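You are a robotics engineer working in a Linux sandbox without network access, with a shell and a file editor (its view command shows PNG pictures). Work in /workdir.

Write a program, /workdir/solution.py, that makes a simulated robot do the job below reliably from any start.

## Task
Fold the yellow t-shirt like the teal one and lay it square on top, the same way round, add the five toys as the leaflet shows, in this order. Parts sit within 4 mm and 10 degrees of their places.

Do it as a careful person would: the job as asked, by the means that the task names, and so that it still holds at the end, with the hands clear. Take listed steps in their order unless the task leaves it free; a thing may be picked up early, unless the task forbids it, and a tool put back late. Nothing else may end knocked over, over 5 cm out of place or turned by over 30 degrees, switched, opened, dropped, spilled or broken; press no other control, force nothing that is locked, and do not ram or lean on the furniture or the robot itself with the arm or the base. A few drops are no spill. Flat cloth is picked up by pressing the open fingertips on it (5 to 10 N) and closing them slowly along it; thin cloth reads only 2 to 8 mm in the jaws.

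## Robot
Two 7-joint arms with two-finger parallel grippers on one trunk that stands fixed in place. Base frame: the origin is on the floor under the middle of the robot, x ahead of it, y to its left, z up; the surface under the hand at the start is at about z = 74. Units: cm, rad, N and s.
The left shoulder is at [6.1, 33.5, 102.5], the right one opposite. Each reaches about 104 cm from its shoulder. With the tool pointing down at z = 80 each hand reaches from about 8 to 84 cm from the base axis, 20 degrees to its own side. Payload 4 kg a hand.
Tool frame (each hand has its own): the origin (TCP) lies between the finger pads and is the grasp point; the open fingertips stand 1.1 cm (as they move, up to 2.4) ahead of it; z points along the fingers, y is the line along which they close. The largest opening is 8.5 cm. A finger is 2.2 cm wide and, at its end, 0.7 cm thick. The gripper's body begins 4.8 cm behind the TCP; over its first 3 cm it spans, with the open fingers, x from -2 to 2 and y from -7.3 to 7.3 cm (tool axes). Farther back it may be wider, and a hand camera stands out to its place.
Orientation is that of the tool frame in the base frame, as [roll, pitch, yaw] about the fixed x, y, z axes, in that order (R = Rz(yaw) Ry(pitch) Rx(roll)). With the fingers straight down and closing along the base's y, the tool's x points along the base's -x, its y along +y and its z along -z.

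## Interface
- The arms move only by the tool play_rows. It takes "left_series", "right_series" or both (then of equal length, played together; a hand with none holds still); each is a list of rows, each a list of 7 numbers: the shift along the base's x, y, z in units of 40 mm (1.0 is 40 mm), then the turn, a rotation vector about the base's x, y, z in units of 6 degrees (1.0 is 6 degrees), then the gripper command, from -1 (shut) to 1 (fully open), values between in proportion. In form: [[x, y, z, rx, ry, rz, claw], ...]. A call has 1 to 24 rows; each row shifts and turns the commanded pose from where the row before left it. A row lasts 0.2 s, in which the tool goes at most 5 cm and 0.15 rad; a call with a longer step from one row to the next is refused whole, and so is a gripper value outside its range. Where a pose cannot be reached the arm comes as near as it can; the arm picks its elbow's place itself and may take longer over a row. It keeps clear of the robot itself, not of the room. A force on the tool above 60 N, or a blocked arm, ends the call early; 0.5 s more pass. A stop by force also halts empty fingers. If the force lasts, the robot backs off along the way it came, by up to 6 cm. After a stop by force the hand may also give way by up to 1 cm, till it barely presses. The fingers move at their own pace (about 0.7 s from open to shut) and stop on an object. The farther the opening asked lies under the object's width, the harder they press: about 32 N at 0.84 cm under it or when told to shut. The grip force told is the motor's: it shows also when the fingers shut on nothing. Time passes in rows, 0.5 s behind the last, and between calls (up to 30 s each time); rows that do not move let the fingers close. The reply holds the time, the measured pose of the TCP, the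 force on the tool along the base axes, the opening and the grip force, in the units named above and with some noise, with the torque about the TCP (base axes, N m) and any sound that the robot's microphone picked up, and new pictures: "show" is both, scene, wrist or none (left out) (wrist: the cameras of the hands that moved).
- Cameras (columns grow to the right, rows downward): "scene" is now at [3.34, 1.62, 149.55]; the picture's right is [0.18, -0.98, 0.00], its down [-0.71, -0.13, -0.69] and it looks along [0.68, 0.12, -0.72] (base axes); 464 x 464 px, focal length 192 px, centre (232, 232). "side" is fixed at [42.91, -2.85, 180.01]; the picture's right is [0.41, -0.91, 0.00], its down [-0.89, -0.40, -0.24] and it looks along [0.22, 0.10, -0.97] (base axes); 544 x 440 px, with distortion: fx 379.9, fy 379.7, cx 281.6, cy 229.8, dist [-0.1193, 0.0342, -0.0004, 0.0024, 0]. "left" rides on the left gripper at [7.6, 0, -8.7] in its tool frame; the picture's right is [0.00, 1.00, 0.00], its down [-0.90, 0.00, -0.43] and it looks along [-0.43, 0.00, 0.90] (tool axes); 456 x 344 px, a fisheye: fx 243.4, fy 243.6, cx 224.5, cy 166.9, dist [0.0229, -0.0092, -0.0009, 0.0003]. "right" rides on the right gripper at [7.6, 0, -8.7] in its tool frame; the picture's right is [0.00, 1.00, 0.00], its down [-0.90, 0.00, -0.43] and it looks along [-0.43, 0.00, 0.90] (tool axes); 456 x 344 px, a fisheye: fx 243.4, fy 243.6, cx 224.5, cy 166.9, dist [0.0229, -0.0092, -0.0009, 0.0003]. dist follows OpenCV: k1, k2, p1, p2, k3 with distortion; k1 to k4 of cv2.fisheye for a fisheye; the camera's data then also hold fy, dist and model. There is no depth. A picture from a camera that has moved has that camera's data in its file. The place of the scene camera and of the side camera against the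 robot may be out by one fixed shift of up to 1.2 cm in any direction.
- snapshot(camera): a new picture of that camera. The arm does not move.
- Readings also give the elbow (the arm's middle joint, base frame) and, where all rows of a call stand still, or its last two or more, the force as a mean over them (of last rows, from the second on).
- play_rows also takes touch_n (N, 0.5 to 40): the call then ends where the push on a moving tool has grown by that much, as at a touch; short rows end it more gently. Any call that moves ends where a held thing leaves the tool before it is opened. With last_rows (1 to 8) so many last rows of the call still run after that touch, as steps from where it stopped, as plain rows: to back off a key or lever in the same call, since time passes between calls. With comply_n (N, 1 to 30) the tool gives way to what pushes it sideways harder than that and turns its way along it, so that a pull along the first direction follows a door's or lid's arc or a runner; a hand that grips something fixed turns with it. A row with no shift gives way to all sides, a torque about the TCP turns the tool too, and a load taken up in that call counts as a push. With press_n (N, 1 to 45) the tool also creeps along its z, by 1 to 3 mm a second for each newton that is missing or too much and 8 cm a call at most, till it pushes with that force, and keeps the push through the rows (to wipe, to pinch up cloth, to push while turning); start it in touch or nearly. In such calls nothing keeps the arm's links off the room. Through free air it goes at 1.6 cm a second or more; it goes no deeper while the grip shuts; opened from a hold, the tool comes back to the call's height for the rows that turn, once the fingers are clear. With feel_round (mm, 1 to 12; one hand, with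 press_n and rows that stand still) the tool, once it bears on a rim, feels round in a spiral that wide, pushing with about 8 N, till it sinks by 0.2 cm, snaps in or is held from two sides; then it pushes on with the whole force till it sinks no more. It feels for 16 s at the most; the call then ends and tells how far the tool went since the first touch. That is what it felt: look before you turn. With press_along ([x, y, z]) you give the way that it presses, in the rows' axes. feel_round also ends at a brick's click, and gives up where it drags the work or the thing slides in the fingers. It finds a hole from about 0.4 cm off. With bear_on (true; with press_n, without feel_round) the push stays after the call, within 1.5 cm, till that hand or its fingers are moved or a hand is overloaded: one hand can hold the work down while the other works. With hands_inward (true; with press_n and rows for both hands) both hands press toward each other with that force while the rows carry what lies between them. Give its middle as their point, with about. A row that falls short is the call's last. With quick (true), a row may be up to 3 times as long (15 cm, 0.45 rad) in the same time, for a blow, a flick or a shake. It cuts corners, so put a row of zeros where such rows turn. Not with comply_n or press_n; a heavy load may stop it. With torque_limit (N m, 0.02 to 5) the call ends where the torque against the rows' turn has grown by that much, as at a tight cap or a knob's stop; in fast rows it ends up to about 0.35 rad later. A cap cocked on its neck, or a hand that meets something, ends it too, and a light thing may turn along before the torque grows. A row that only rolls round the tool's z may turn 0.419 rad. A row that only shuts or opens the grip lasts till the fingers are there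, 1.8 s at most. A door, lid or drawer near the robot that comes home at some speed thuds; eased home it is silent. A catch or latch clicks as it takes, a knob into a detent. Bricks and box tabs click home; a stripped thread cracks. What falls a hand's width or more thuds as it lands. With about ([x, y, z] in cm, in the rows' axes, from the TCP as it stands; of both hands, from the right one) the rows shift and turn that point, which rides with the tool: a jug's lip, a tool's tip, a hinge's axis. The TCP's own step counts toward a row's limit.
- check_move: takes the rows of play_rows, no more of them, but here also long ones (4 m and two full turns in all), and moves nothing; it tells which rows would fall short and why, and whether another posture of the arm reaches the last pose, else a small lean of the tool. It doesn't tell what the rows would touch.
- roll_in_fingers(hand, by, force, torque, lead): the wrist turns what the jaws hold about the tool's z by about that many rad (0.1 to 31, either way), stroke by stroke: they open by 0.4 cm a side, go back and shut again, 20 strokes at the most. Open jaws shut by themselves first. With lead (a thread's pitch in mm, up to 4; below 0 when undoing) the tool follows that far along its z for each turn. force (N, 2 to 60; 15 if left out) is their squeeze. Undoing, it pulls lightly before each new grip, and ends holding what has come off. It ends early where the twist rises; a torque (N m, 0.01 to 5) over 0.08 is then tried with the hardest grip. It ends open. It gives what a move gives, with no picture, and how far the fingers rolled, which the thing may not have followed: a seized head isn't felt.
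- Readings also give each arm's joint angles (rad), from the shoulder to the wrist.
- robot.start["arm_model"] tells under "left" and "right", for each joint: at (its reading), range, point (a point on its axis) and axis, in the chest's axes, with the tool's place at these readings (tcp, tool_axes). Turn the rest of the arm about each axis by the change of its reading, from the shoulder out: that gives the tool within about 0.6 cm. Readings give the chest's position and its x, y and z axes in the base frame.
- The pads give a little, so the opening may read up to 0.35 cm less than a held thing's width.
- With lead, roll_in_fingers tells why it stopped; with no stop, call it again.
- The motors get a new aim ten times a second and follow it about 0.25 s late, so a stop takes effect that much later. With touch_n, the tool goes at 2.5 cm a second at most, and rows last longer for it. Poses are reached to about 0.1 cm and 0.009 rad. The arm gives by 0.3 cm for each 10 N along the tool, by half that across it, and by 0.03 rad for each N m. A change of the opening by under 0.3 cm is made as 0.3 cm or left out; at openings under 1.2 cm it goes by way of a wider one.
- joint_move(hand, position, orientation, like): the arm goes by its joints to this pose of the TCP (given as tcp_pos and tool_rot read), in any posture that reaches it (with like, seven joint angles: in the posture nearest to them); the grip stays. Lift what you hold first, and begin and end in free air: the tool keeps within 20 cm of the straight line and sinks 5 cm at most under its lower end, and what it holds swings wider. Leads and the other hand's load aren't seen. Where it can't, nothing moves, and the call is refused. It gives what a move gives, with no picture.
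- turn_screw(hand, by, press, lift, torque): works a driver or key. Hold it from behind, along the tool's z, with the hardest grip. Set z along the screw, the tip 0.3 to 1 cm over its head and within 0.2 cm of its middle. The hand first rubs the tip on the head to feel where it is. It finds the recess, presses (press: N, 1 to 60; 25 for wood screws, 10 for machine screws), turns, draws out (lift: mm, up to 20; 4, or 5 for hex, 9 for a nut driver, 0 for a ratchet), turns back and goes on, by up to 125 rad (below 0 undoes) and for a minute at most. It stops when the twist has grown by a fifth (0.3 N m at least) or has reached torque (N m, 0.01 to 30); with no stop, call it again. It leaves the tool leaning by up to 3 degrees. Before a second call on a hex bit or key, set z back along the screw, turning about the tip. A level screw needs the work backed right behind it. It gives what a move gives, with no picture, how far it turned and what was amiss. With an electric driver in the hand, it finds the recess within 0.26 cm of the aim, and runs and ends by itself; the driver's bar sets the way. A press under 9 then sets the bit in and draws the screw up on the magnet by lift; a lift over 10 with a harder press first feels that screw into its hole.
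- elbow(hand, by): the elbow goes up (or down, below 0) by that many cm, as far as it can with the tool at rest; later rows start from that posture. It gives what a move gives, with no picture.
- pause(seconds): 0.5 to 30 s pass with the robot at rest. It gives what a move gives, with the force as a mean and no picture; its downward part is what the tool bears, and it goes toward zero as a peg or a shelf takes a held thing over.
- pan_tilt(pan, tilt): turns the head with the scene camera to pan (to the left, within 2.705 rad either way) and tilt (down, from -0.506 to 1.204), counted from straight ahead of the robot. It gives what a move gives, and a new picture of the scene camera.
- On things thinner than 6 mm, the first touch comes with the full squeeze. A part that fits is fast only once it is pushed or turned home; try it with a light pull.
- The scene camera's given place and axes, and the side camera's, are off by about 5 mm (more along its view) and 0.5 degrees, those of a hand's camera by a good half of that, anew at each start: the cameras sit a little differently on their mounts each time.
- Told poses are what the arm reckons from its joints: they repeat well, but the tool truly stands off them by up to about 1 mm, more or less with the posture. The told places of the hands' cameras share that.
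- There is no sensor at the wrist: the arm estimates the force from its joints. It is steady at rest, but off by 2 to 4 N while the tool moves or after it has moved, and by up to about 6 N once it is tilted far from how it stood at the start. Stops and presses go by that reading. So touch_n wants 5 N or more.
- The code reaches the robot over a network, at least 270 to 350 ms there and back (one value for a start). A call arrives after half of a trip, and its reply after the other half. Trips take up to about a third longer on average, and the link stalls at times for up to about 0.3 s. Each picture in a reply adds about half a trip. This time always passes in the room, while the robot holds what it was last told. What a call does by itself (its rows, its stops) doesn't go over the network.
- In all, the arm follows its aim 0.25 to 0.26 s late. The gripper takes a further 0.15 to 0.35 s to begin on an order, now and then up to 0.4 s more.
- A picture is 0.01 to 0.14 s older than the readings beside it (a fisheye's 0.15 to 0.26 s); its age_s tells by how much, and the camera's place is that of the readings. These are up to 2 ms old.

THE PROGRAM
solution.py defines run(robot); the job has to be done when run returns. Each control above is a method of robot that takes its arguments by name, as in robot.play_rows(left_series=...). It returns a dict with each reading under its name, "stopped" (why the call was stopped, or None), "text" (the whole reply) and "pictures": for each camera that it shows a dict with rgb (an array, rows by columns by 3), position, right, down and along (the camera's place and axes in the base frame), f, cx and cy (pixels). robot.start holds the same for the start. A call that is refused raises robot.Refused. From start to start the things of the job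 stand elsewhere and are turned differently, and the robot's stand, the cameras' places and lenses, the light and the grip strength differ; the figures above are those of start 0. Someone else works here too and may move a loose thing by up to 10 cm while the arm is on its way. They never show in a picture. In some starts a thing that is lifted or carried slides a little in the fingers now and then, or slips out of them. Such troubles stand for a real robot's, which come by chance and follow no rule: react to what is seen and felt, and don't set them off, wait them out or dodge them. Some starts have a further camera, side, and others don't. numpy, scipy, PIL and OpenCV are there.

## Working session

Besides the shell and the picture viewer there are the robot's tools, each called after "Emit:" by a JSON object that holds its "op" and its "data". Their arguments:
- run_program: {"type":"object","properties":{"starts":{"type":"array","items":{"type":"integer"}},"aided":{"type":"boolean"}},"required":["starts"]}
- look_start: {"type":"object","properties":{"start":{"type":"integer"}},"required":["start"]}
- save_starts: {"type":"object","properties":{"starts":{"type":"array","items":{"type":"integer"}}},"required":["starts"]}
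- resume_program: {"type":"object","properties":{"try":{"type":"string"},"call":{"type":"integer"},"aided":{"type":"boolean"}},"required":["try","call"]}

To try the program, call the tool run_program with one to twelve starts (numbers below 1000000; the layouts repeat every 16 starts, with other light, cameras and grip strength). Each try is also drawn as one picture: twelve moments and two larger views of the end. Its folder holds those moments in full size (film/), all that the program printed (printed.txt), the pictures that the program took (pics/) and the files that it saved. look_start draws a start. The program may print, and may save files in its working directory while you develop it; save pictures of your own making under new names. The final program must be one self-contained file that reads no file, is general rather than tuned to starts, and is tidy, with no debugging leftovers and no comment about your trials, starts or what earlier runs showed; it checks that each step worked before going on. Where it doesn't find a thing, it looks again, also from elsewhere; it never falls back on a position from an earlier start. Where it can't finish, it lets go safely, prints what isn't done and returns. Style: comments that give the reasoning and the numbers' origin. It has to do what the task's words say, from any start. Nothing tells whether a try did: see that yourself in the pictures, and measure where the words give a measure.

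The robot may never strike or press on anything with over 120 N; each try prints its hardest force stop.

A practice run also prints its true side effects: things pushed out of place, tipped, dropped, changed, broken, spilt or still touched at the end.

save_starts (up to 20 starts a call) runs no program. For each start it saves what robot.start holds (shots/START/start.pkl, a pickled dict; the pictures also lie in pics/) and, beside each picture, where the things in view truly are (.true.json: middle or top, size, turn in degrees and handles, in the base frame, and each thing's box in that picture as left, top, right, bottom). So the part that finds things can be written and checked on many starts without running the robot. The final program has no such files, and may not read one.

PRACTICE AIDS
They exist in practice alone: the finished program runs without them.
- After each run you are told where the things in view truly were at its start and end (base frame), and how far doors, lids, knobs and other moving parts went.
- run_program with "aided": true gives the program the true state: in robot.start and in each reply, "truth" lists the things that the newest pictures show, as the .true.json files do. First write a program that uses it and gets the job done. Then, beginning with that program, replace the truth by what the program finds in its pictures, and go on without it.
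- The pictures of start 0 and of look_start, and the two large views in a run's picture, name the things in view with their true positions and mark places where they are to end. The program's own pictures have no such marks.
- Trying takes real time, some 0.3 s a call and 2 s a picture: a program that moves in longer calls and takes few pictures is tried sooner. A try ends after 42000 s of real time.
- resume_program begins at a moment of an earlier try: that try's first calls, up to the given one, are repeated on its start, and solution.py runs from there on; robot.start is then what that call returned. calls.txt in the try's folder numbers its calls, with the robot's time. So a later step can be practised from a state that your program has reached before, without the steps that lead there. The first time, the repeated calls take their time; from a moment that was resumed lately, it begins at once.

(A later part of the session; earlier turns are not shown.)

Emit:
{"op": "run_program", "data": {"starts": [324,325,326,327,328,329,330,331,332,333,334,335]}}

```text
start 324: the program ran to its end; ended at 448 s after 208 calls; force stops 0; side effects: none; picture: runs/041_start324/film.png
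truly, at the start (base frame, cm): yellow t-shirt middle [65.6, 42.5, 74.2], its own corners (two of the hem, then the upper outer ends) [[42.8, 25.4, 74.2], [42.1, 58.6, 74.2], [76.5, 68.0, 74.3], [77.7, 17.6, 74.3]], the middle of its top edge [85.9, 43.0, 74.2], 100% lying open; bubble bottle middle [55.7, -39.6, 78.6], turned -25.0 degrees; kaleidoscope middle [64.1, -25.6, 79.2], turned 54.0 degrees; dough tub middle [46.0, -35.2, 77.3], turned 38.0 degrees; sidewalk chalk middle [70.8, -31.2, 78.5], turned 23.0 degrees; bead tube middle [55.1, -27.9, 77.9], turned 155.0 degrees; folded teal t-shirt middle [54.9, -2.3, 75.4], turned -90.0 degrees; gift tray middle [55.0, -5.5, 75.8], turned -90.0 degrees
truly, at the end (base frame, cm): yellow t-shirt middle [54.0, -2.1, 77.9], its own corners (two of the hem, then the upper outer ends) [[60.7, -0.6, 77.7], [63.2, -5.0, 77.0], [58.2, 2.6, 78.1], [60.9, -6.0, 79.4]], the middle of its top edge [65.1, -3.6, 76.6], 27% lying open; bubble bottle middle [43.8, -17.7, 79.0], turned -25.0 degrees; kaleidoscope middle [49.5, -17.8, 79.6], turned 54.0 degrees; dough tub middle [55.1, -17.7, 77.7], turned 38.0 degrees; sidewalk chalk middle [60.7, -17.7, 78.9], turned -37.0 degrees; bead tube middle [66.3, -17.7, 78.3], turned 155.0 degrees; gift tray middle [55.0, -5.5, 75.8], turned -90.0 degrees; folded teal t-shirt middle [54.9, -2.3, 75.4], turned -90.0 degrees; gift tray leaflet middle [90.4, -8.2, 87.3], turned -85.0 degrees
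The yellow shirt lies folded on the teal one.
The five toys are in their holes.

start 325: the program ran to its end; ended at 434 s after 208 calls; force stops 0; side effects: none; picture: runs/041_start325/film.png
truly, at the start (base frame, cm): yellow t-shirt middle [72.8, 36.1, 74.2], its own corners (two of the hem, then the upper outer ends) [[50.2, 18.8, 74.2], [49.1, 52.0, 74.2], [83.5, 61.7, 74.3], [85.1, 11.3, 74.3]], the middle of its top edge [93.1, 36.8, 74.2], 100% lying open; bubble bottle middle [75.5, -45.8, 78.6], turned 70.0 degrees; kaleidoscope middle [46.2, -46.8, 79.2], turned 7.0 degrees; dough tub middle [58.5, -46.2, 77.3], turned 87.0 degrees; sidewalk chalk middle [54.5, -39.2, 78.5], turned -77.0 degrees; bead tube middle [73.0, -38.0, 77.9], turned 54.0 degrees; folded teal t-shirt middle [59.9, -12.3, 75.4], turned -90.0 degrees; gift tray middle [60.0, -15.5, 75.8], turned -90.0 degrees
truly, at the end (base frame, cm): yellow t-shirt middle [59.0, -11.9, 78.0], its own corners (two of the hem, then the upper outer ends) [[65.7, -10.0, 77.5], [66.1, -18.0, 77.3], [63.3, -9.4, 77.7], [65.6, -16.6, 78.1]], the middle of its top edge [71.0, -11.1, 76.6], 28% lying open; bubble bottle middle [48.8, -27.7, 79.0], turned 115.0 degrees; kaleidoscope middle [54.6, -27.8, 79.6], turned 8.0 degrees; dough tub middle [60.1, -27.8, 77.7], turned 87.0 degrees; sidewalk chalk middle [65.6, -27.7, 78.9], turned -77.0 degrees; bead tube middle [71.3, -27.6, 78.3], turned 55.0 degrees; gift tray middle [60.0, -15.5, 75.8], turned -90.0 degrees; folded teal t-shirt middle [59.9, -12.3, 75.4], turned -90.0 degrees; gift tray leaflet middle [90.3, -21.0, 87.3], turned -92.0 degrees
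The yellow shirt lies folded on the teal one.
The five toys are in their holes.

start 326: the program ran to its end; ended at 544 s after 253 calls; force stops 0; side effects: none; picture: runs/041_start326/film.png
truly, at the start (base frame, cm): yellow t-shirt middle [72.9, 40.0, 74.2], its own corners (two of the hem, then the upper outer ends) [[53.6, 19.0, 74.2], [46.9, 51.6, 74.2], [79.0, 67.0, 74.3], [89.2, 17.5, 74.3]], the middle of its top edge [92.7, 44.0, 74.2], 100% lying open; bubble bottle middle [69.4, -32.5, 78.6], turned -29.0 degrees; kaleidoscope middle [54.0, -36.0, 79.2], turned 122.0 degrees; dough tub middle [45.6, -32.4, 77.3], turned -59.0 degrees; sidewalk chalk middle [61.5, -30.1, 78.5], turned -133.0 degrees; bead tube middle [66.4, -40.9, 77.9], turned -54.0 degrees; folded teal t-shirt middle [59.9, -7.3, 75.4], turned -90.0 degrees; gift tray middle [60.0, -10.5, 75.8], turned -90.0 degrees
truly, at the end (base frame, cm): yellow t-shirt middle [59.0, -6.9, 77.9], its own corners (two of the hem, then the upper outer ends) [[65.3, -6.2, 76.9], [66.7, -11.3, 77.8], [64.3, -3.1, 78.4], [66.8, -8.2, 77.0]], the middle of its top edge [70.7, -6.8, 76.6], 28% lying open; bubble bottle middle [48.7, -22.7, 79.0], turned 2.0 degrees; kaleidoscope middle [54.5, -22.7, 79.6], turned 119.0 degrees; dough tub middle [60.0, -22.8, 77.7], turned -70.0 degrees; sidewalk chalk middle [65.6, -22.9, 78.9], turned -133.0 degrees; bead tube middle [71.2, -22.8, 78.3], turned -54.0 degrees; gift tray middle [60.0, -10.5, 75.8], turned -90.0 degrees; folded teal t-shirt middle [59.9, -7.3, 75.4], turned -90.0 degrees; gift tray leaflet middle [89.8, -19.9, 87.3], turned -84.0 degrees
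The yellow shirt lies folded on the teal one.
The five toys are in their holes.

start 327: the program ran to its end; ended at 483 s after 231 calls; force stops 0; side effects: none; picture: runs/041_start327/film.png
truly, at the start (base frame, cm): yellow t-shirt middle [67.6, 33.2, 74.2], its own corners (two of the hem, then the upper outer ends) [[45.0, 15.9, 74.2], [44.0, 49.2, 74.2], [78.3, 58.8, 74.3], [79.8, 8.3, 74.3]], the middle of its top edge [87.9, 33.8, 74.2], 100% lying open; bubble bottle middle [54.6, -42.5, 78.6], turned 127.0 degrees; kaleidoscope middle [58.3, -35.6, 79.2], turned 28.0 degrees; dough tub middle [60.9, -50.2, 77.3], turned -94.0 degrees; sidewalk chalk middle [44.6, -46.5, 78.5], turned -154.0 degrees; bead tube middle [77.0, -47.9, 77.9], turned -77.0 degrees; folded teal t-shirt middle [59.9, -12.3, 75.4], turned -90.0 degrees; engine boiler middle [72.0, -81.8, 76.7], turned -84.0 degrees; smoke stack middle [79.0, -74.5, 75.5], turned -90.0 degrees; gift tray middle [60.0, -15.5, 75.8], turned -90.0 degrees
truly, at the end (base frame, cm): yellow t-shirt middle [59.3, -12.1, 78.0], its own corners (two of the hem, then the upper outer ends) [[65.8, -10.3, 78.2], [66.8, -15.1, 77.0], [63.9, -9.3, 79.0], [65.7, -17.8, 78.9]], the middle of its top edge [71.2, -12.0, 76.7], 28% lying open; bubble bottle middle [48.8, -27.8, 79.0], turned 127.0 degrees; kaleidoscope middle [54.4, -27.8, 79.6], turned 27.0 degrees; dough tub middle [60.1, -27.8, 77.7], turned -94.0 degrees; sidewalk chalk middle [65.6, -27.8, 78.9], turned -153.0 degrees; bead tube middle [71.3, -27.9, 78.3], turned -62.0 degrees; gift tray middle [60.0, -15.5, 75.8], turned -90.0 degrees; folded teal t-shirt middle [59.9, -12.3, 75.4], turned -90.0 degrees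; gift tray leaflet middle [97.1, -17.3, 87.3], turned -89.0 degrees
The yellow shirt lies folded on the teal one.
The five toys are in their holes.

start 328: the program ran to its end; ended at 495 s after 232 calls; force stops 0; side effects: none; picture: runs/041_start328/film.png
truly, at the start (base frame, cm): yellow t-shirt middle [66.7, 29.1, 74.2], its own corners (two of the hem, then the upper outer ends) [[42.9, 13.4, 74.2], [44.3, 46.7, 74.2], [79.2, 53.8, 74.3], [77.1, 3.4, 74.3]], the middle of its top edge [87.0, 28.2, 74.2], 100% lying open; bubble bottle middle [53.3, -46.8, 78.6], turned 110.0 degrees; kaleidoscope middle [63.4, -40.4, 79.2], turned -35.0 degrees; dough tub middle [65.3, -48.2, 77.3], turned 132.0 degrees; sidewalk chalk middle [65.1, -34.8, 78.5], turned 180.0 degrees; bead tube middle [46.1, -48.8, 77.9], turned 55.0 degrees; gift tray middle [60.0, -15.5, 75.8], turned -90.0 degrees; folded teal t-shirt middle [59.9, -12.3, 75.4], turned -90.0 degrees
truly, at the end (base frame, cm): yellow t-shirt middle [59.0, -11.3, 77.9], its own corners (two of the hem, then the upper outer ends) [[65.6, -9.9, 77.2], [66.6, -15.2, 76.8], [63.6, -6.5, 78.6], [67.2, -14.3, 77.6]], the middle of its top edge [70.9, -11.5, 76.6], 28% lying open; bubble bottle middle [48.7, -27.8, 79.0], turned 116.0 degrees; kaleidoscope middle [54.5, -27.7, 79.6], turned -21.0 degrees; dough tub middle [60.1, -27.8, 77.7], turned 132.0 degrees; sidewalk chalk middle [65.6, -27.9, 78.9], turned 179.0 degrees; bead tube middle [71.1, -27.9, 78.3], turned 54.0 degrees; gift tray middle [60.0, -15.5, 75.8], turned -90.0 degrees; folded teal t-shirt middle [59.9, -12.3, 75.4], turned -90.0 degrees; gift tray leaflet middle [93.2, -23.7, 87.3], turned -87.0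 degrees
The yellow shirt lies folded on the teal one.
The five toys are in their holes.

start 329: the program ran to its end; ended at 438 s after 208 calls; force stops 0; side effects: none; picture: runs/041_start329/film.png
truly, at the start (base frame, cm): yellow t-shirt middle [73.8, 36.0, 74.2], its own corners (two of the hem, then the upper outer ends) [[50.2, 20.0, 74.2], [51.1, 53.3, 74.2], [86.0, 60.9, 74.3], [84.5, 10.5, 74.3]], the middle of its top edge [94.1, 35.4, 74.2], 100% lying open; bubble bottle middle [50.0, -30.4, 78.6], turned 4.0 degrees; kaleidoscope middle [59.1, -33.3, 79.2], turned 80.0 degrees; dough tub middle [64.9, -41.5, 77.3], turned -106.0 degrees; sidewalk chalk middle [72.1, -37.7, 78.5], turned -121.0 degrees; bead tube middle [79.3, -43.6, 77.9], turned -14.0 degrees; folded teal t-shirt middle [59.9, -7.3, 75.4], turned -90.0 degrees; smoke stack middle [79.0, -69.5, 75.5], turned -90.0 degrees; engine boiler middle [72.0, -76.8, 76.7], turned -84.0 degrees; gift tray middle [60.0, -10.5, 75.8], turned -90.0 degrees
truly, at the end (base frame, cm): yellow t-shirt middle [58.8, -6.6, 77.8], its own corners (two of the hem, then the upper outer ends) [[65.9, -5.3, 77.5], [68.0, -10.7, 77.4], [63.7, -2.8, 78.2], [67.0, -9.3, 78.0]], the middle of its top edge [70.3, -7.0, 76.6], 28% lying open; bubble bottle middle [48.8, -22.8, 79.0], turned 4.0 degrees; kaleidoscope middle [54.4, -22.8, 79.6], turned 79.0 degrees; dough tub middle [60.0, -22.8, 77.7], turned -105.0 degrees; sidewalk chalk middle [65.6, -22.8, 78.9], turned -121.0 degrees; bead tube middle [71.3, -22.7, 78.3], turned 1.0 degrees; gift tray middle [60.0, -10.5, 75.8], turned -90.0 degrees; folded teal t-shirt middle [59.9, -7.3, 75.4], turned -90.0 degrees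; gift tray leaflet middle [91.7, -16.9, 87.3], turned -84.0 degrees
The yellow shirt lies folded on the teal one.
The five toys are in their holes.

start 330: the program ran to its end; ended at 555 s after 269 calls; force stops 0; side effects: none; picture: runs/041_start330/film.png
truly, at the start (base frame, cm): yellow t-shirt middle [65.6, 34.9, 74.2], its own corners (two of the hem, then the upper outer ends) [[44.0, 16.2, 74.2], [41.1, 49.4, 74.2], [74.8, 61.0, 74.3], [79.2, 10.7, 74.3]], the middle of its top edge [85.8, 36.6, 74.2], 100% lying open; bubble bottle middle [43.9, -43.9, 78.6], turned 7.0 degrees; kaleidoscope middle [59.9, -39.1, 79.2], turned -76.0 degrees; dough tub middle [69.2, -39.3, 77.3], turned -31.0 degrees; sidewalk chalk middle [49.1, -33.2, 78.5], turned -129.0 degrees; bead tube middle [55.1, -31.6, 77.9], turned -43.0 degrees; folded teal t-shirt middle [54.9, -7.3, 75.4], turned -90.0 degrees; gift tray middle [55.0, -10.5, 75.8], turned -90.0 degrees
truly, at the end (base frame, cm): yellow t-shirt middle [54.0, -7.3, 78.1], its own corners (two of the hem, then the upper outer ends) [[60.0, -5.7, 79.2], [62.5, -11.4, 77.0], [57.4, -3.1, 78.0], [61.2, -12.2, 78.7]], the middle of its top edge [65.4, -8.0, 76.6], 26% lying open; bubble bottle middle [43.7, -22.7, 79.0], turned 9.0 degrees; kaleidoscope middle [49.5, -22.8, 79.6], turned -77.0 degrees; dough tub middle [54.9, -22.8, 77.7], turned 83.0 degrees; sidewalk chalk middle [60.5, -22.7, 78.9], turned -130.0 degrees; bead tube middle [66.3, -22.7, 78.3], turned -44.0 degrees; gift tray middle [55.0, -10.5, 75.8], turned -90.0 degrees; folded teal t-shirt middle [54.9, -7.3, 75.4], turned -90.0 degrees; gift tray leaflet middle [91.8, -18.4, 87.3], turned -95.0 degrees
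The yellow shirt lies folded on the teal one.
The five toys are in their holes.

start 331: the program ran to its end; ended at 445 s after 208 calls; force stops 0; side effects: none; picture: runs/041_start331/film.png
truly, at the start (base frame, cm): yellow t-shirt middle [75.4, 28.4, 74.2], its own corners (two of the hem, then the upper outer ends) [[51.4, 13.0, 74.2], [53.1, 46.2, 74.2], [88.2, 53.0, 74.3], [85.6, 2.6, 74.3]], the middle of its top edge [95.7, 27.3, 74.2], 100% lying open; bubble bottle middle [51.1, -45.7, 78.6], turned -57.0 degrees; kaleidoscope middle [71.0, -46.6, 79.2], turned 56.0 degrees; dough tub middle [60.4, -43.6, 77.3], turned -53.0 degrees; sidewalk chalk middle [50.8, -52.1, 78.5], turned -1.0 degrees; bead tube middle [67.7, -55.6, 77.9], turned 83.0 degrees; gift tray middle [65.0, -20.5, 75.8], turned -90.0 degrees; folded teal t-shirt middle [64.9, -17.3, 75.4], turned -90.0 degrees
truly, at the end (base frame, cm): yellow t-shirt middle [64.6, -17.4, 78.2], its own corners (two of the hem, then the upper outer ends) [[70.7, -16.7, 77.3], [71.4, -18.6, 76.8], [67.9, -16.0, 78.7], [72.0, -21.8, 78.4]], the middle of its top edge [76.3, -17.4, 76.6], 25% lying open; bubble bottle middle [53.9, -32.8, 79.0], turned -58.0 degrees; kaleidoscope middle [59.5, -32.8, 79.6], turned 59.0 degrees; dough tub middle [65.2, -32.7, 77.7], turned -53.0 degrees; sidewalk chalk middle [70.6, -32.7, 78.9], turned 0.0 degrees; bead tube middle [76.4, -32.8, 78.3], turned 83.0 degrees; gift tray middle [65.0, -20.5, 75.8], turned -90.0 degrees; folded teal t-shirt middle [64.9, -17.3, 75.4], turned -90.0 degrees; gift tray leaflet middle [97.3, -28.3, 87.3], turned -74.0 degrees
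The yellow shirt lies folded on the teal one.
The five toys are in their holes.

start 332: the program ran to its end; ended at 466 s after 208 calls; force stops 0; side effects: none; picture: runs/041_start332/film.png
truly, at the start (base frame, cm): yellow t-shirt middle [56.4, 43.8, 74.2], its own corners (two of the hem, then the upper outer ends) [[32.2, 28.7, 74.2], [34.4, 61.9, 74.2], [69.5, 68.2, 74.3], [66.2, 17.9, 74.3]], the middle of its top edge [76.6, 42.4, 74.2], 100% lying open; bubble bottle middle [36.9, -30.4, 78.6], turned 52.0 degrees; kaleidoscope middle [43.7, -30.7, 79.2], turned -13.0 degrees; dough tub middle [63.3, -26.4, 77.3], turned -156.0 degrees; sidewalk chalk middle [59.1, -33.3, 78.5], turned 97.0 degrees; bead tube middle [53.4, -26.1, 77.9], turned -117.0 degrees; gift tray middle [50.0, -5.5, 75.8], turned -90.0 degrees; folded teal t-shirt middle [49.9, -2.3, 75.4], turned -90.0 degrees; gift tray leaflet middle [83.8, -14.6, 87.3], turned -102.0 degrees
truly, at the end (base frame, cm): yellow t-shirt middle [49.2, -1.8, 77.9], its own corners (two of the hem, then the upper outer ends) [[54.9, 0.3, 77.3], [58.1, -8.5, 77.4], [53.4, 2.9, 77.7], [57.5, -4.4, 77.1]], the middle of its top edge [61.5, -2.3, 76.5], 28% lying open; bubble bottle middle [38.8, -17.7, 79.0], turned 51.0 degrees; kaleidoscope middle [44.4, -17.8, 79.6], turned -13.0 degrees; dough tub middle [50.1, -17.8, 77.7], turned -155.0 degrees; sidewalk chalk middle [55.5, -17.7, 78.9], turned 97.0 degrees; bead tube middle [61.3, -17.8, 78.3], turned -117.0 degrees; gift tray middle [50.0, -5.5, 75.8], turned -90.0 degrees; folded teal t-shirt middle [49.9, -2.3, 75.4], turned -90.0 degrees; gift tray leaflet middle [83.8, -14.6, 87.3], turned -102.0 degrees
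The yellow shirt lies folded on the teal one.
The five toys are in their holes.

start 333: the program ran to its end; ended at 445 s after 209 calls; force stops 0; side effects: none; picture: runs/041_start333/film.png
truly, at the start (base frame, cm): yellow t-shirt middle [59.9, 46.6, 74.2], its own corners (two of the hem, then the upper outer ends) [[37.0, 29.6, 74.2], [36.5, 62.9, 74.2], [71.0, 72.0, 74.3], [71.7, 21.6, 74.3]], the middle of its top edge [80.2, 46.9, 74.2], 100% lying open; bubble bottle middle [72.1, -35.1, 78.6], turned -16.0 degrees; kaleidoscope middle [52.8, -26.3, 79.2], turned -175.0 degrees; dough tub middle [38.7, -28.2, 77.3], turned -15.0 degrees; sidewalk chalk middle [35.4, -34.0, 78.5], turned 68.0 degrees; bead tube middle [59.8, -30.8, 77.9], turned 9.0 degrees; folded teal t-shirt middle [49.9, 2.7, 75.4], turned -90.0 degrees; gift tray middle [50.0, -0.5, 75.8], turned -90.0 degrees; gift tray leaflet middle [82.0, -7.7, 87.3], turned -108.0 degrees
truly, at the end (base frame, cm): yellow t-shirt middle [48.8, 3.6, 78.0], its own corners (two of the hem, then the upper outer ends) [[54.6, 4.2, 78.3], [58.1, -2.3, 77.3], [52.0, 4.1, 77.6], [56.7, 1.0, 76.6]], the middle of its top edge [60.6, 3.4, 76.6], 28% lying open; bubble bottle middle [38.7, -12.8, 79.0], turned -30.0 degrees; kaleidoscope middle [44.4, -12.8, 79.6], turned -174.0 degrees; dough tub middle [50.2, -12.7, 77.7], turned -30.0 degrees; sidewalk chalk middle [55.6, -12.7, 78.9], turned 68.0 degrees; bead tube middle [61.2, -12.7, 78.3], turned 10.0 degrees; gift tray middle [50.0, -0.5, 75.8], turned -90.0 degrees; folded teal t-shirt middle [49.9, 2.7, 75.4], turned -90.0 degrees; gift tray leaflet middle [82.0, -7.7, 87.3], turned -108.0 degrees
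The yellow shirt lies folded on the teal one.
The five toys are in their holes.

start 334: the program ran to its end; ended at 454 s after 215 calls; force stops 0; side effects: none; picture: runs/041_start334/film.png
truly, at the start (base frame, cm): yellow t-shirt middle [58.8, 33.3, 74.2], its own corners (two of the hem, then the upper outer ends) [[38.1, 13.7, 74.2], [33.6, 46.6, 74.2], [66.7, 59.9, 74.3], [73.6, 9.9, 74.3]], the middle of its top edge [78.9, 36.1, 74.2], 100% lying open; bubble bottle middle [58.5, -50.2, 78.6], turned -57.0 degrees; kaleidoscope middle [61.1, -36.0, 79.2], turned -2.0 degrees; dough tub middle [41.4, -36.5, 77.3], turned 140.0 degrees; sidewalk chalk middle [34.9, -37.6, 78.5], turned 15.0 degrees; bead tube middle [50.1, -44.8, 77.9], turned 120.0 degrees; folded teal t-shirt middle [49.9, -12.3, 75.4], turned -90.0 degrees; smoke stack middle [69.0, -74.5, 75.5], turned -90.0 degrees; gift tray middle [50.0, -15.5, 75.8], turned -90.0 degrees; engine boiler middle [62.0, -81.8, 76.7], turned -84.0 degrees; gift tray leaflet middle [82.6, -24.2, 87.3], turned -99.0 degrees; engine cab middle [70.0, -82.5, 76.3], turned -98.0 degrees
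truly, at the end (base frame, cm): yellow t-shirt middle [48.8, -12.4, 77.8], its own corners (two of the hem, then the upper outer ends) [[55.7, -13.3, 77.9], [55.9, -19.4, 76.6], [52.8, -8.4, 78.0], [56.7, -18.0, 77.2]], the middle of its top edge [61.0, -13.3, 76.6], 28% lying open; bubble bottle middle [38.9, -27.6, 79.0], turned -58.0 degrees; kaleidoscope middle [44.5, -27.8, 79.6], turned -2.0 degrees; dough tub middle [50.1, -27.8, 77.7], turned 125.0 degrees; sidewalk chalk middle [55.6, -27.7, 78.9], turned -1.0 degrees; bead tube middle [61.3, -27.9, 78.3], turned 119.0 degrees; gift tray middle [50.0, -15.5, 75.8], turned -90.0 degrees; folded teal t-shirt middle [49.9, -12.3, 75.4], turned -90.0 degrees; gift tray leaflet middle [82.6, -24.2, 87.3], turned -99.0 degrees
The yellow shirt lies folded on the teal one.
The five toys are in their holes.

start 335: the program ran to its end; ended at 448 s after 208 calls; force stops 0; side effects: none; picture: runs/041_start335/film.png
truly, at the start (base frame, cm): yellow t-shirt middle [64.4, 29.7, 74.2], its own corners (two of the hem, then the upper outer ends) [[43.2, 10.6, 74.2], [39.6, 43.7, 74.2], [73.1, 56.0, 74.3], [78.5, 5.8, 74.3]], the middle of its top edge [84.6, 31.9, 74.2], 100% lying open; bubble bottle middle [48.7, -44.6, 78.6], turned 177.0 degrees; kaleidoscope middle [68.2, -49.4, 79.2], turned 10.0 degrees; dough tub middle [41.5, -48.0, 77.3], turned 76.0 degrees; sidewalk chalk middle [71.7, -43.6, 78.5], turned 67.0 degrees; bead tube middle [57.5, -47.8, 77.9], turned -150.0 degrees; folded teal t-shirt middle [54.9, -17.3, 75.4], turned -90.0 degrees; gift tray middle [55.0, -20.5, 75.8], turned -90.0 degrees; smoke stack middle [74.0, -79.5, 75.5], turned -90.0 degrees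; engine boiler middle [67.0, -86.8, 76.7], turned -84.0 degrees
truly, at the end (base frame, cm): yellow t-shirt middle [54.5, -17.7, 77.9], its own corners (two of the hem, then the upper outer ends) [[61.2, -16.5, 77.5], [61.6, -21.1, 76.7], [60.0, -13.7, 78.3], [62.6, -20.3, 77.5]], the middle of its top edge [66.7, -18.5, 76.3], 29% lying open; bubble bottle middle [43.9, -32.8, 79.0], turned 177.0 degrees; kaleidoscope middle [49.5, -32.8, 79.6], turned 10.0 degrees; dough tub middle [55.1, -32.7, 77.7], turned 77.0 degrees; sidewalk chalk middle [60.6, -32.8, 78.9], turned 7.0 degrees; bead tube middle [66.3, -32.8, 78.3], turned -150.0 degrees; gift tray middle [55.0, -20.5, 75.8], turned -90.0 degrees; folded teal t-shirt middle [54.9, -17.3, 75.4], turned -90.0 degrees; gift tray leaflet middle [88.1, -30.4, 87.3], turned -82.0 degrees
The yellow shirt lies folded on the teal one.
The five toys are in their holes.
```

```bash
cd /workdir; python3 dev/stage2.py 041 end 4; cat /tmp/pkm.py | head -20; python3 /tmp/pkm.py 041; for n in 326 327 328 330 334; do echo == $n; grep -n -i -E "left the tool|stopped|thud" runs/041_start$n/calls.txt | cut -c1-200; done; head -5 runs/041_start326/calls.txt; ls runs/041_start326/pics | grep png | wc -l;  ls runs/041_start324/pics | grep png | tr '\n' ' '
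```

```text
import sys; sys.path.insert(0,'/workdir/dev')
from shear import *
for run in sys.argv[1:]:
  for d in sorted(glob.glob(f'/workdir/runs/{run}_*')):
    n=int(d.split('start')[1]); t=TRAYS[n%16]; pile=S.Frame((t[0]-0.1,t[1]+3.2))
    try: p=get(d)['end']
    except Exception: continue
    if p is None: continue
    s=S.Outline(p,pile,(-20,20),(-18,18),S.PACKET_EDGE)
    sides=s.far,s.left,-s.near,-s.right; beyond=np.array([x.max() for x in sides])-np.tile(S.PILE_SIZE/2,2); size=beyond[:2]+beyond[2:]+S.PILE_SIZE
    print(run,n,'beyond',beyond.round(1),'size',size.round(1),'neck',s.neck.round(1),'stick %.1f'%max(x.max()-np.percentile(x,70) for x in sides),'fill %.3f'%(s.area/size.prod()),'area %.0f'%s.area)
041 324 beyond [ 0.3 -0.3 -0.4 -0.4] size [22.8 18.2] neck [ 9.5 -1.4] stick 1.6 fill 0.878 area 364
041 325 beyond [ 0.3  0.3 -0.  -0.4] size [23.2 18.8] neck [10.3  1.4] stick 1.0 fill 0.900 area 392
041 326 beyond [ 0.1  0.3  0.4 -0.6] size [23.4 18.6] neck [9.8 0.8] stick 1.0 fill 0.909 area 396
041 327 beyond [ 0.9 -0.9 -0.4 -0.2] size [23.4 17.8] neck [10.7 -0. ] stick 1.0 fill 0.920 area 383
041 328 beyond [ 0.3  1.5  0.4 -1.4] size [23.6 19. ] neck [10.1  1.2] stick 1.0 fill 0.887 area 398
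041 329 beyond [-0.3  1.1  0.4 -0.6] size [23.  19.4] neck [9.5 0.4] stick 1.2 fill 0.879 area 392
041 330 beyond [ 0.7 -0.7 -0.2 -0.8] size [23.4 17.4] neck [ 9.9 -0.8] stick 1.4 fill 0.888 area 362
041 331 beyond [ 1.1 -0.7 -0.6 -0.2] size [23.4 18. ] neck [11.  -0.6] stick 1.0 fill 0.894 area 377
041 332 beyond [ 1.1  0.9 -0.6 -0.8] size [23.4 19. ] neck [11.   0.4] stick 1.0 fill 0.906 area 403
041 333 beyond [ 0.5  0.9  0.2 -1.2] size [23.6 18.6] neck [9.9 0.6] stick 1.6 fill 0.851 area 374
041 334 beyond [ 0.9 -0.7  0.2  0.4] size [24.  18.6] neck [10.2 -0.8] stick 1.2 fill 0.867 area 387
041 335 beyond [ 1.3 -0.3 -0.4  1. ] size [23.8 19.6] neck [10.9 -1.2] stick 1.2 fill 0.890 area 415
== 326
== 327
== 328
== 330
== 334
1 8.4 s joint_move
2 17.4 s joint_move
3 19.2 s joint_move
4 20.5 s play_rows
5 20.8 s snapshot
66
000_left.png 000_right.png 000_scene.png 000_side.png 007_right.png 011_left.png 017_left.png 018_right.png 028_left.png 033_left.png 040_left.png 041_right.png 056_left.png 060_right.png 065_left.png 066_right.png 076_left.png 077_right.png 087_right.png 091_right.png 094_right.png 098_right.png 101_right.png 105_right.png 108_right.png 113_right.png 120_right.png 123_right.png 130_right.png 133_right.png 137_right.png 141_right.png 148_right.png 151_right.png 158_right.png 161_right.png 165_right.png 169_right.png 176_right.png 179_right.png 186_right.png 189_right.png 192_right.png 197_right.png 203_right.png 206_right.png 213_right.png 216_right.png 220_right.png 224_right.png 230_right.png 234_right.png 240_right.png 243_right.png 247_right.png 
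```

View /workdir/view/end.png

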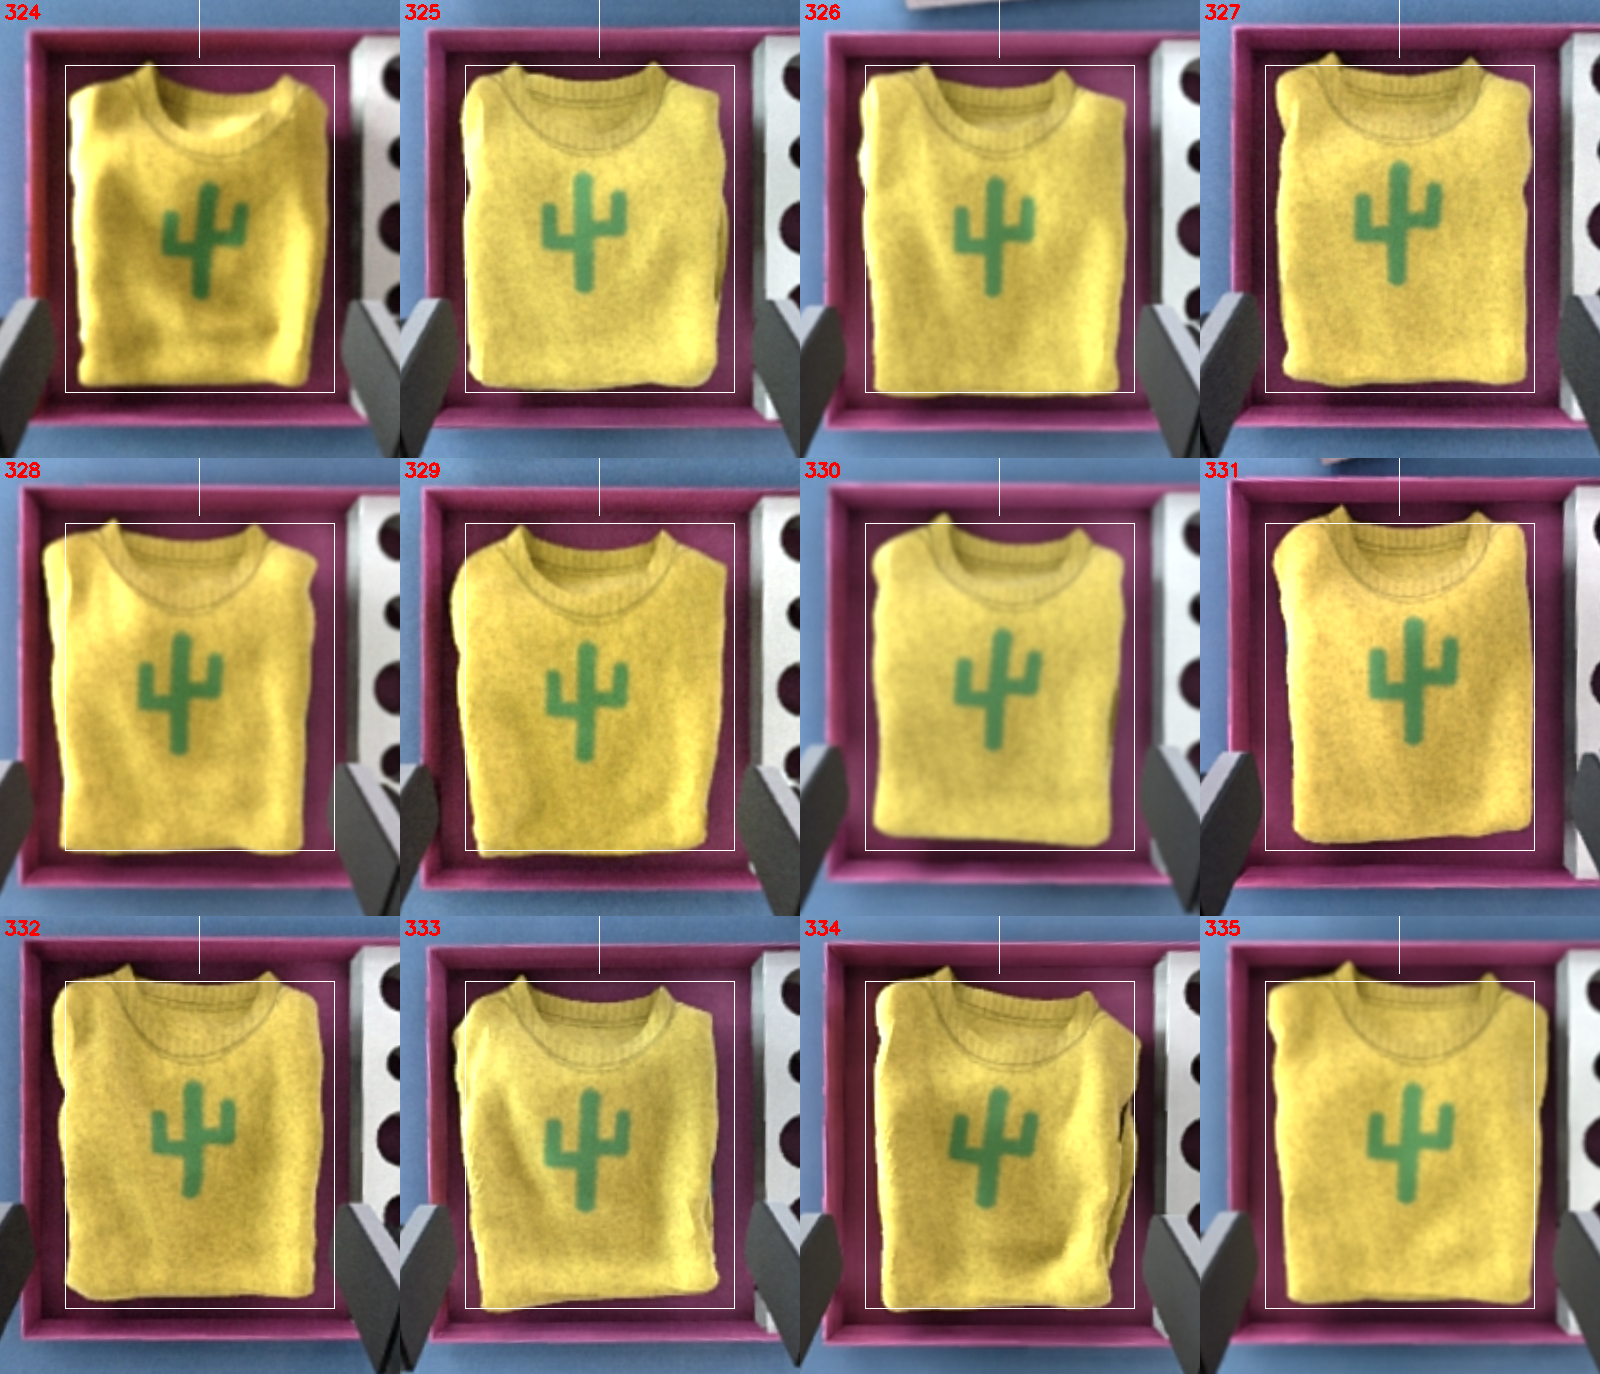

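```bash
cd /workdir; cmp solution.py dev/sol_041.py && echo same; wc -l solution.py; ls runs | grep 041; for s in 326 327 328 330; do echo "=== $s"; ls runs/041_start$s; cat runs/041_start$s/printed.txt | tail -30; done
```

```text
same
1319 solution.py
041_start324
041_start325
041_start326
041_start327
041_start328
041_start329
041_start330
041_start331
041_start332
041_start333
041_start334
041_start335
=== 326
calls.txt
film
film.png
pics
printed.txt
solution.py
The yellow shirt lies folded on the teal one.
The five toys are in their holes.
=== 327
calls.txt
film
film.png
pics
printed.txt
solution.py
The yellow shirt lies folded on the teal one.
The five toys are in their holes.
=== 328
calls.txt
film
film.png
pics
printed.txt
solution.py
The yellow shirt lies folded on the teal one.
The five toys are in their holes.
=== 330
calls.txt
film
film.png
pics
printed.txt
solution.py
The yellow shirt lies folded on the teal one.
The five toys are in their holes.
```

```bash
cd /workdir; ls dev/src; wc -l dev/src/*
```

```text
a_base.py
b_seecloth.py
c_fold.py
d_seetoys.py
e_toys.py
f_run.py
z_dev.py
  321 dev/src/a_base.py
  124 dev/src/b_seecloth.py
  334 dev/src/c_fold.py
  188 dev/src/d_seetoys.py
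  369 dev/src/e_toys.py
   31 dev/src/f_run.py
   14 dev/src/z_dev.py
 1381 total
```

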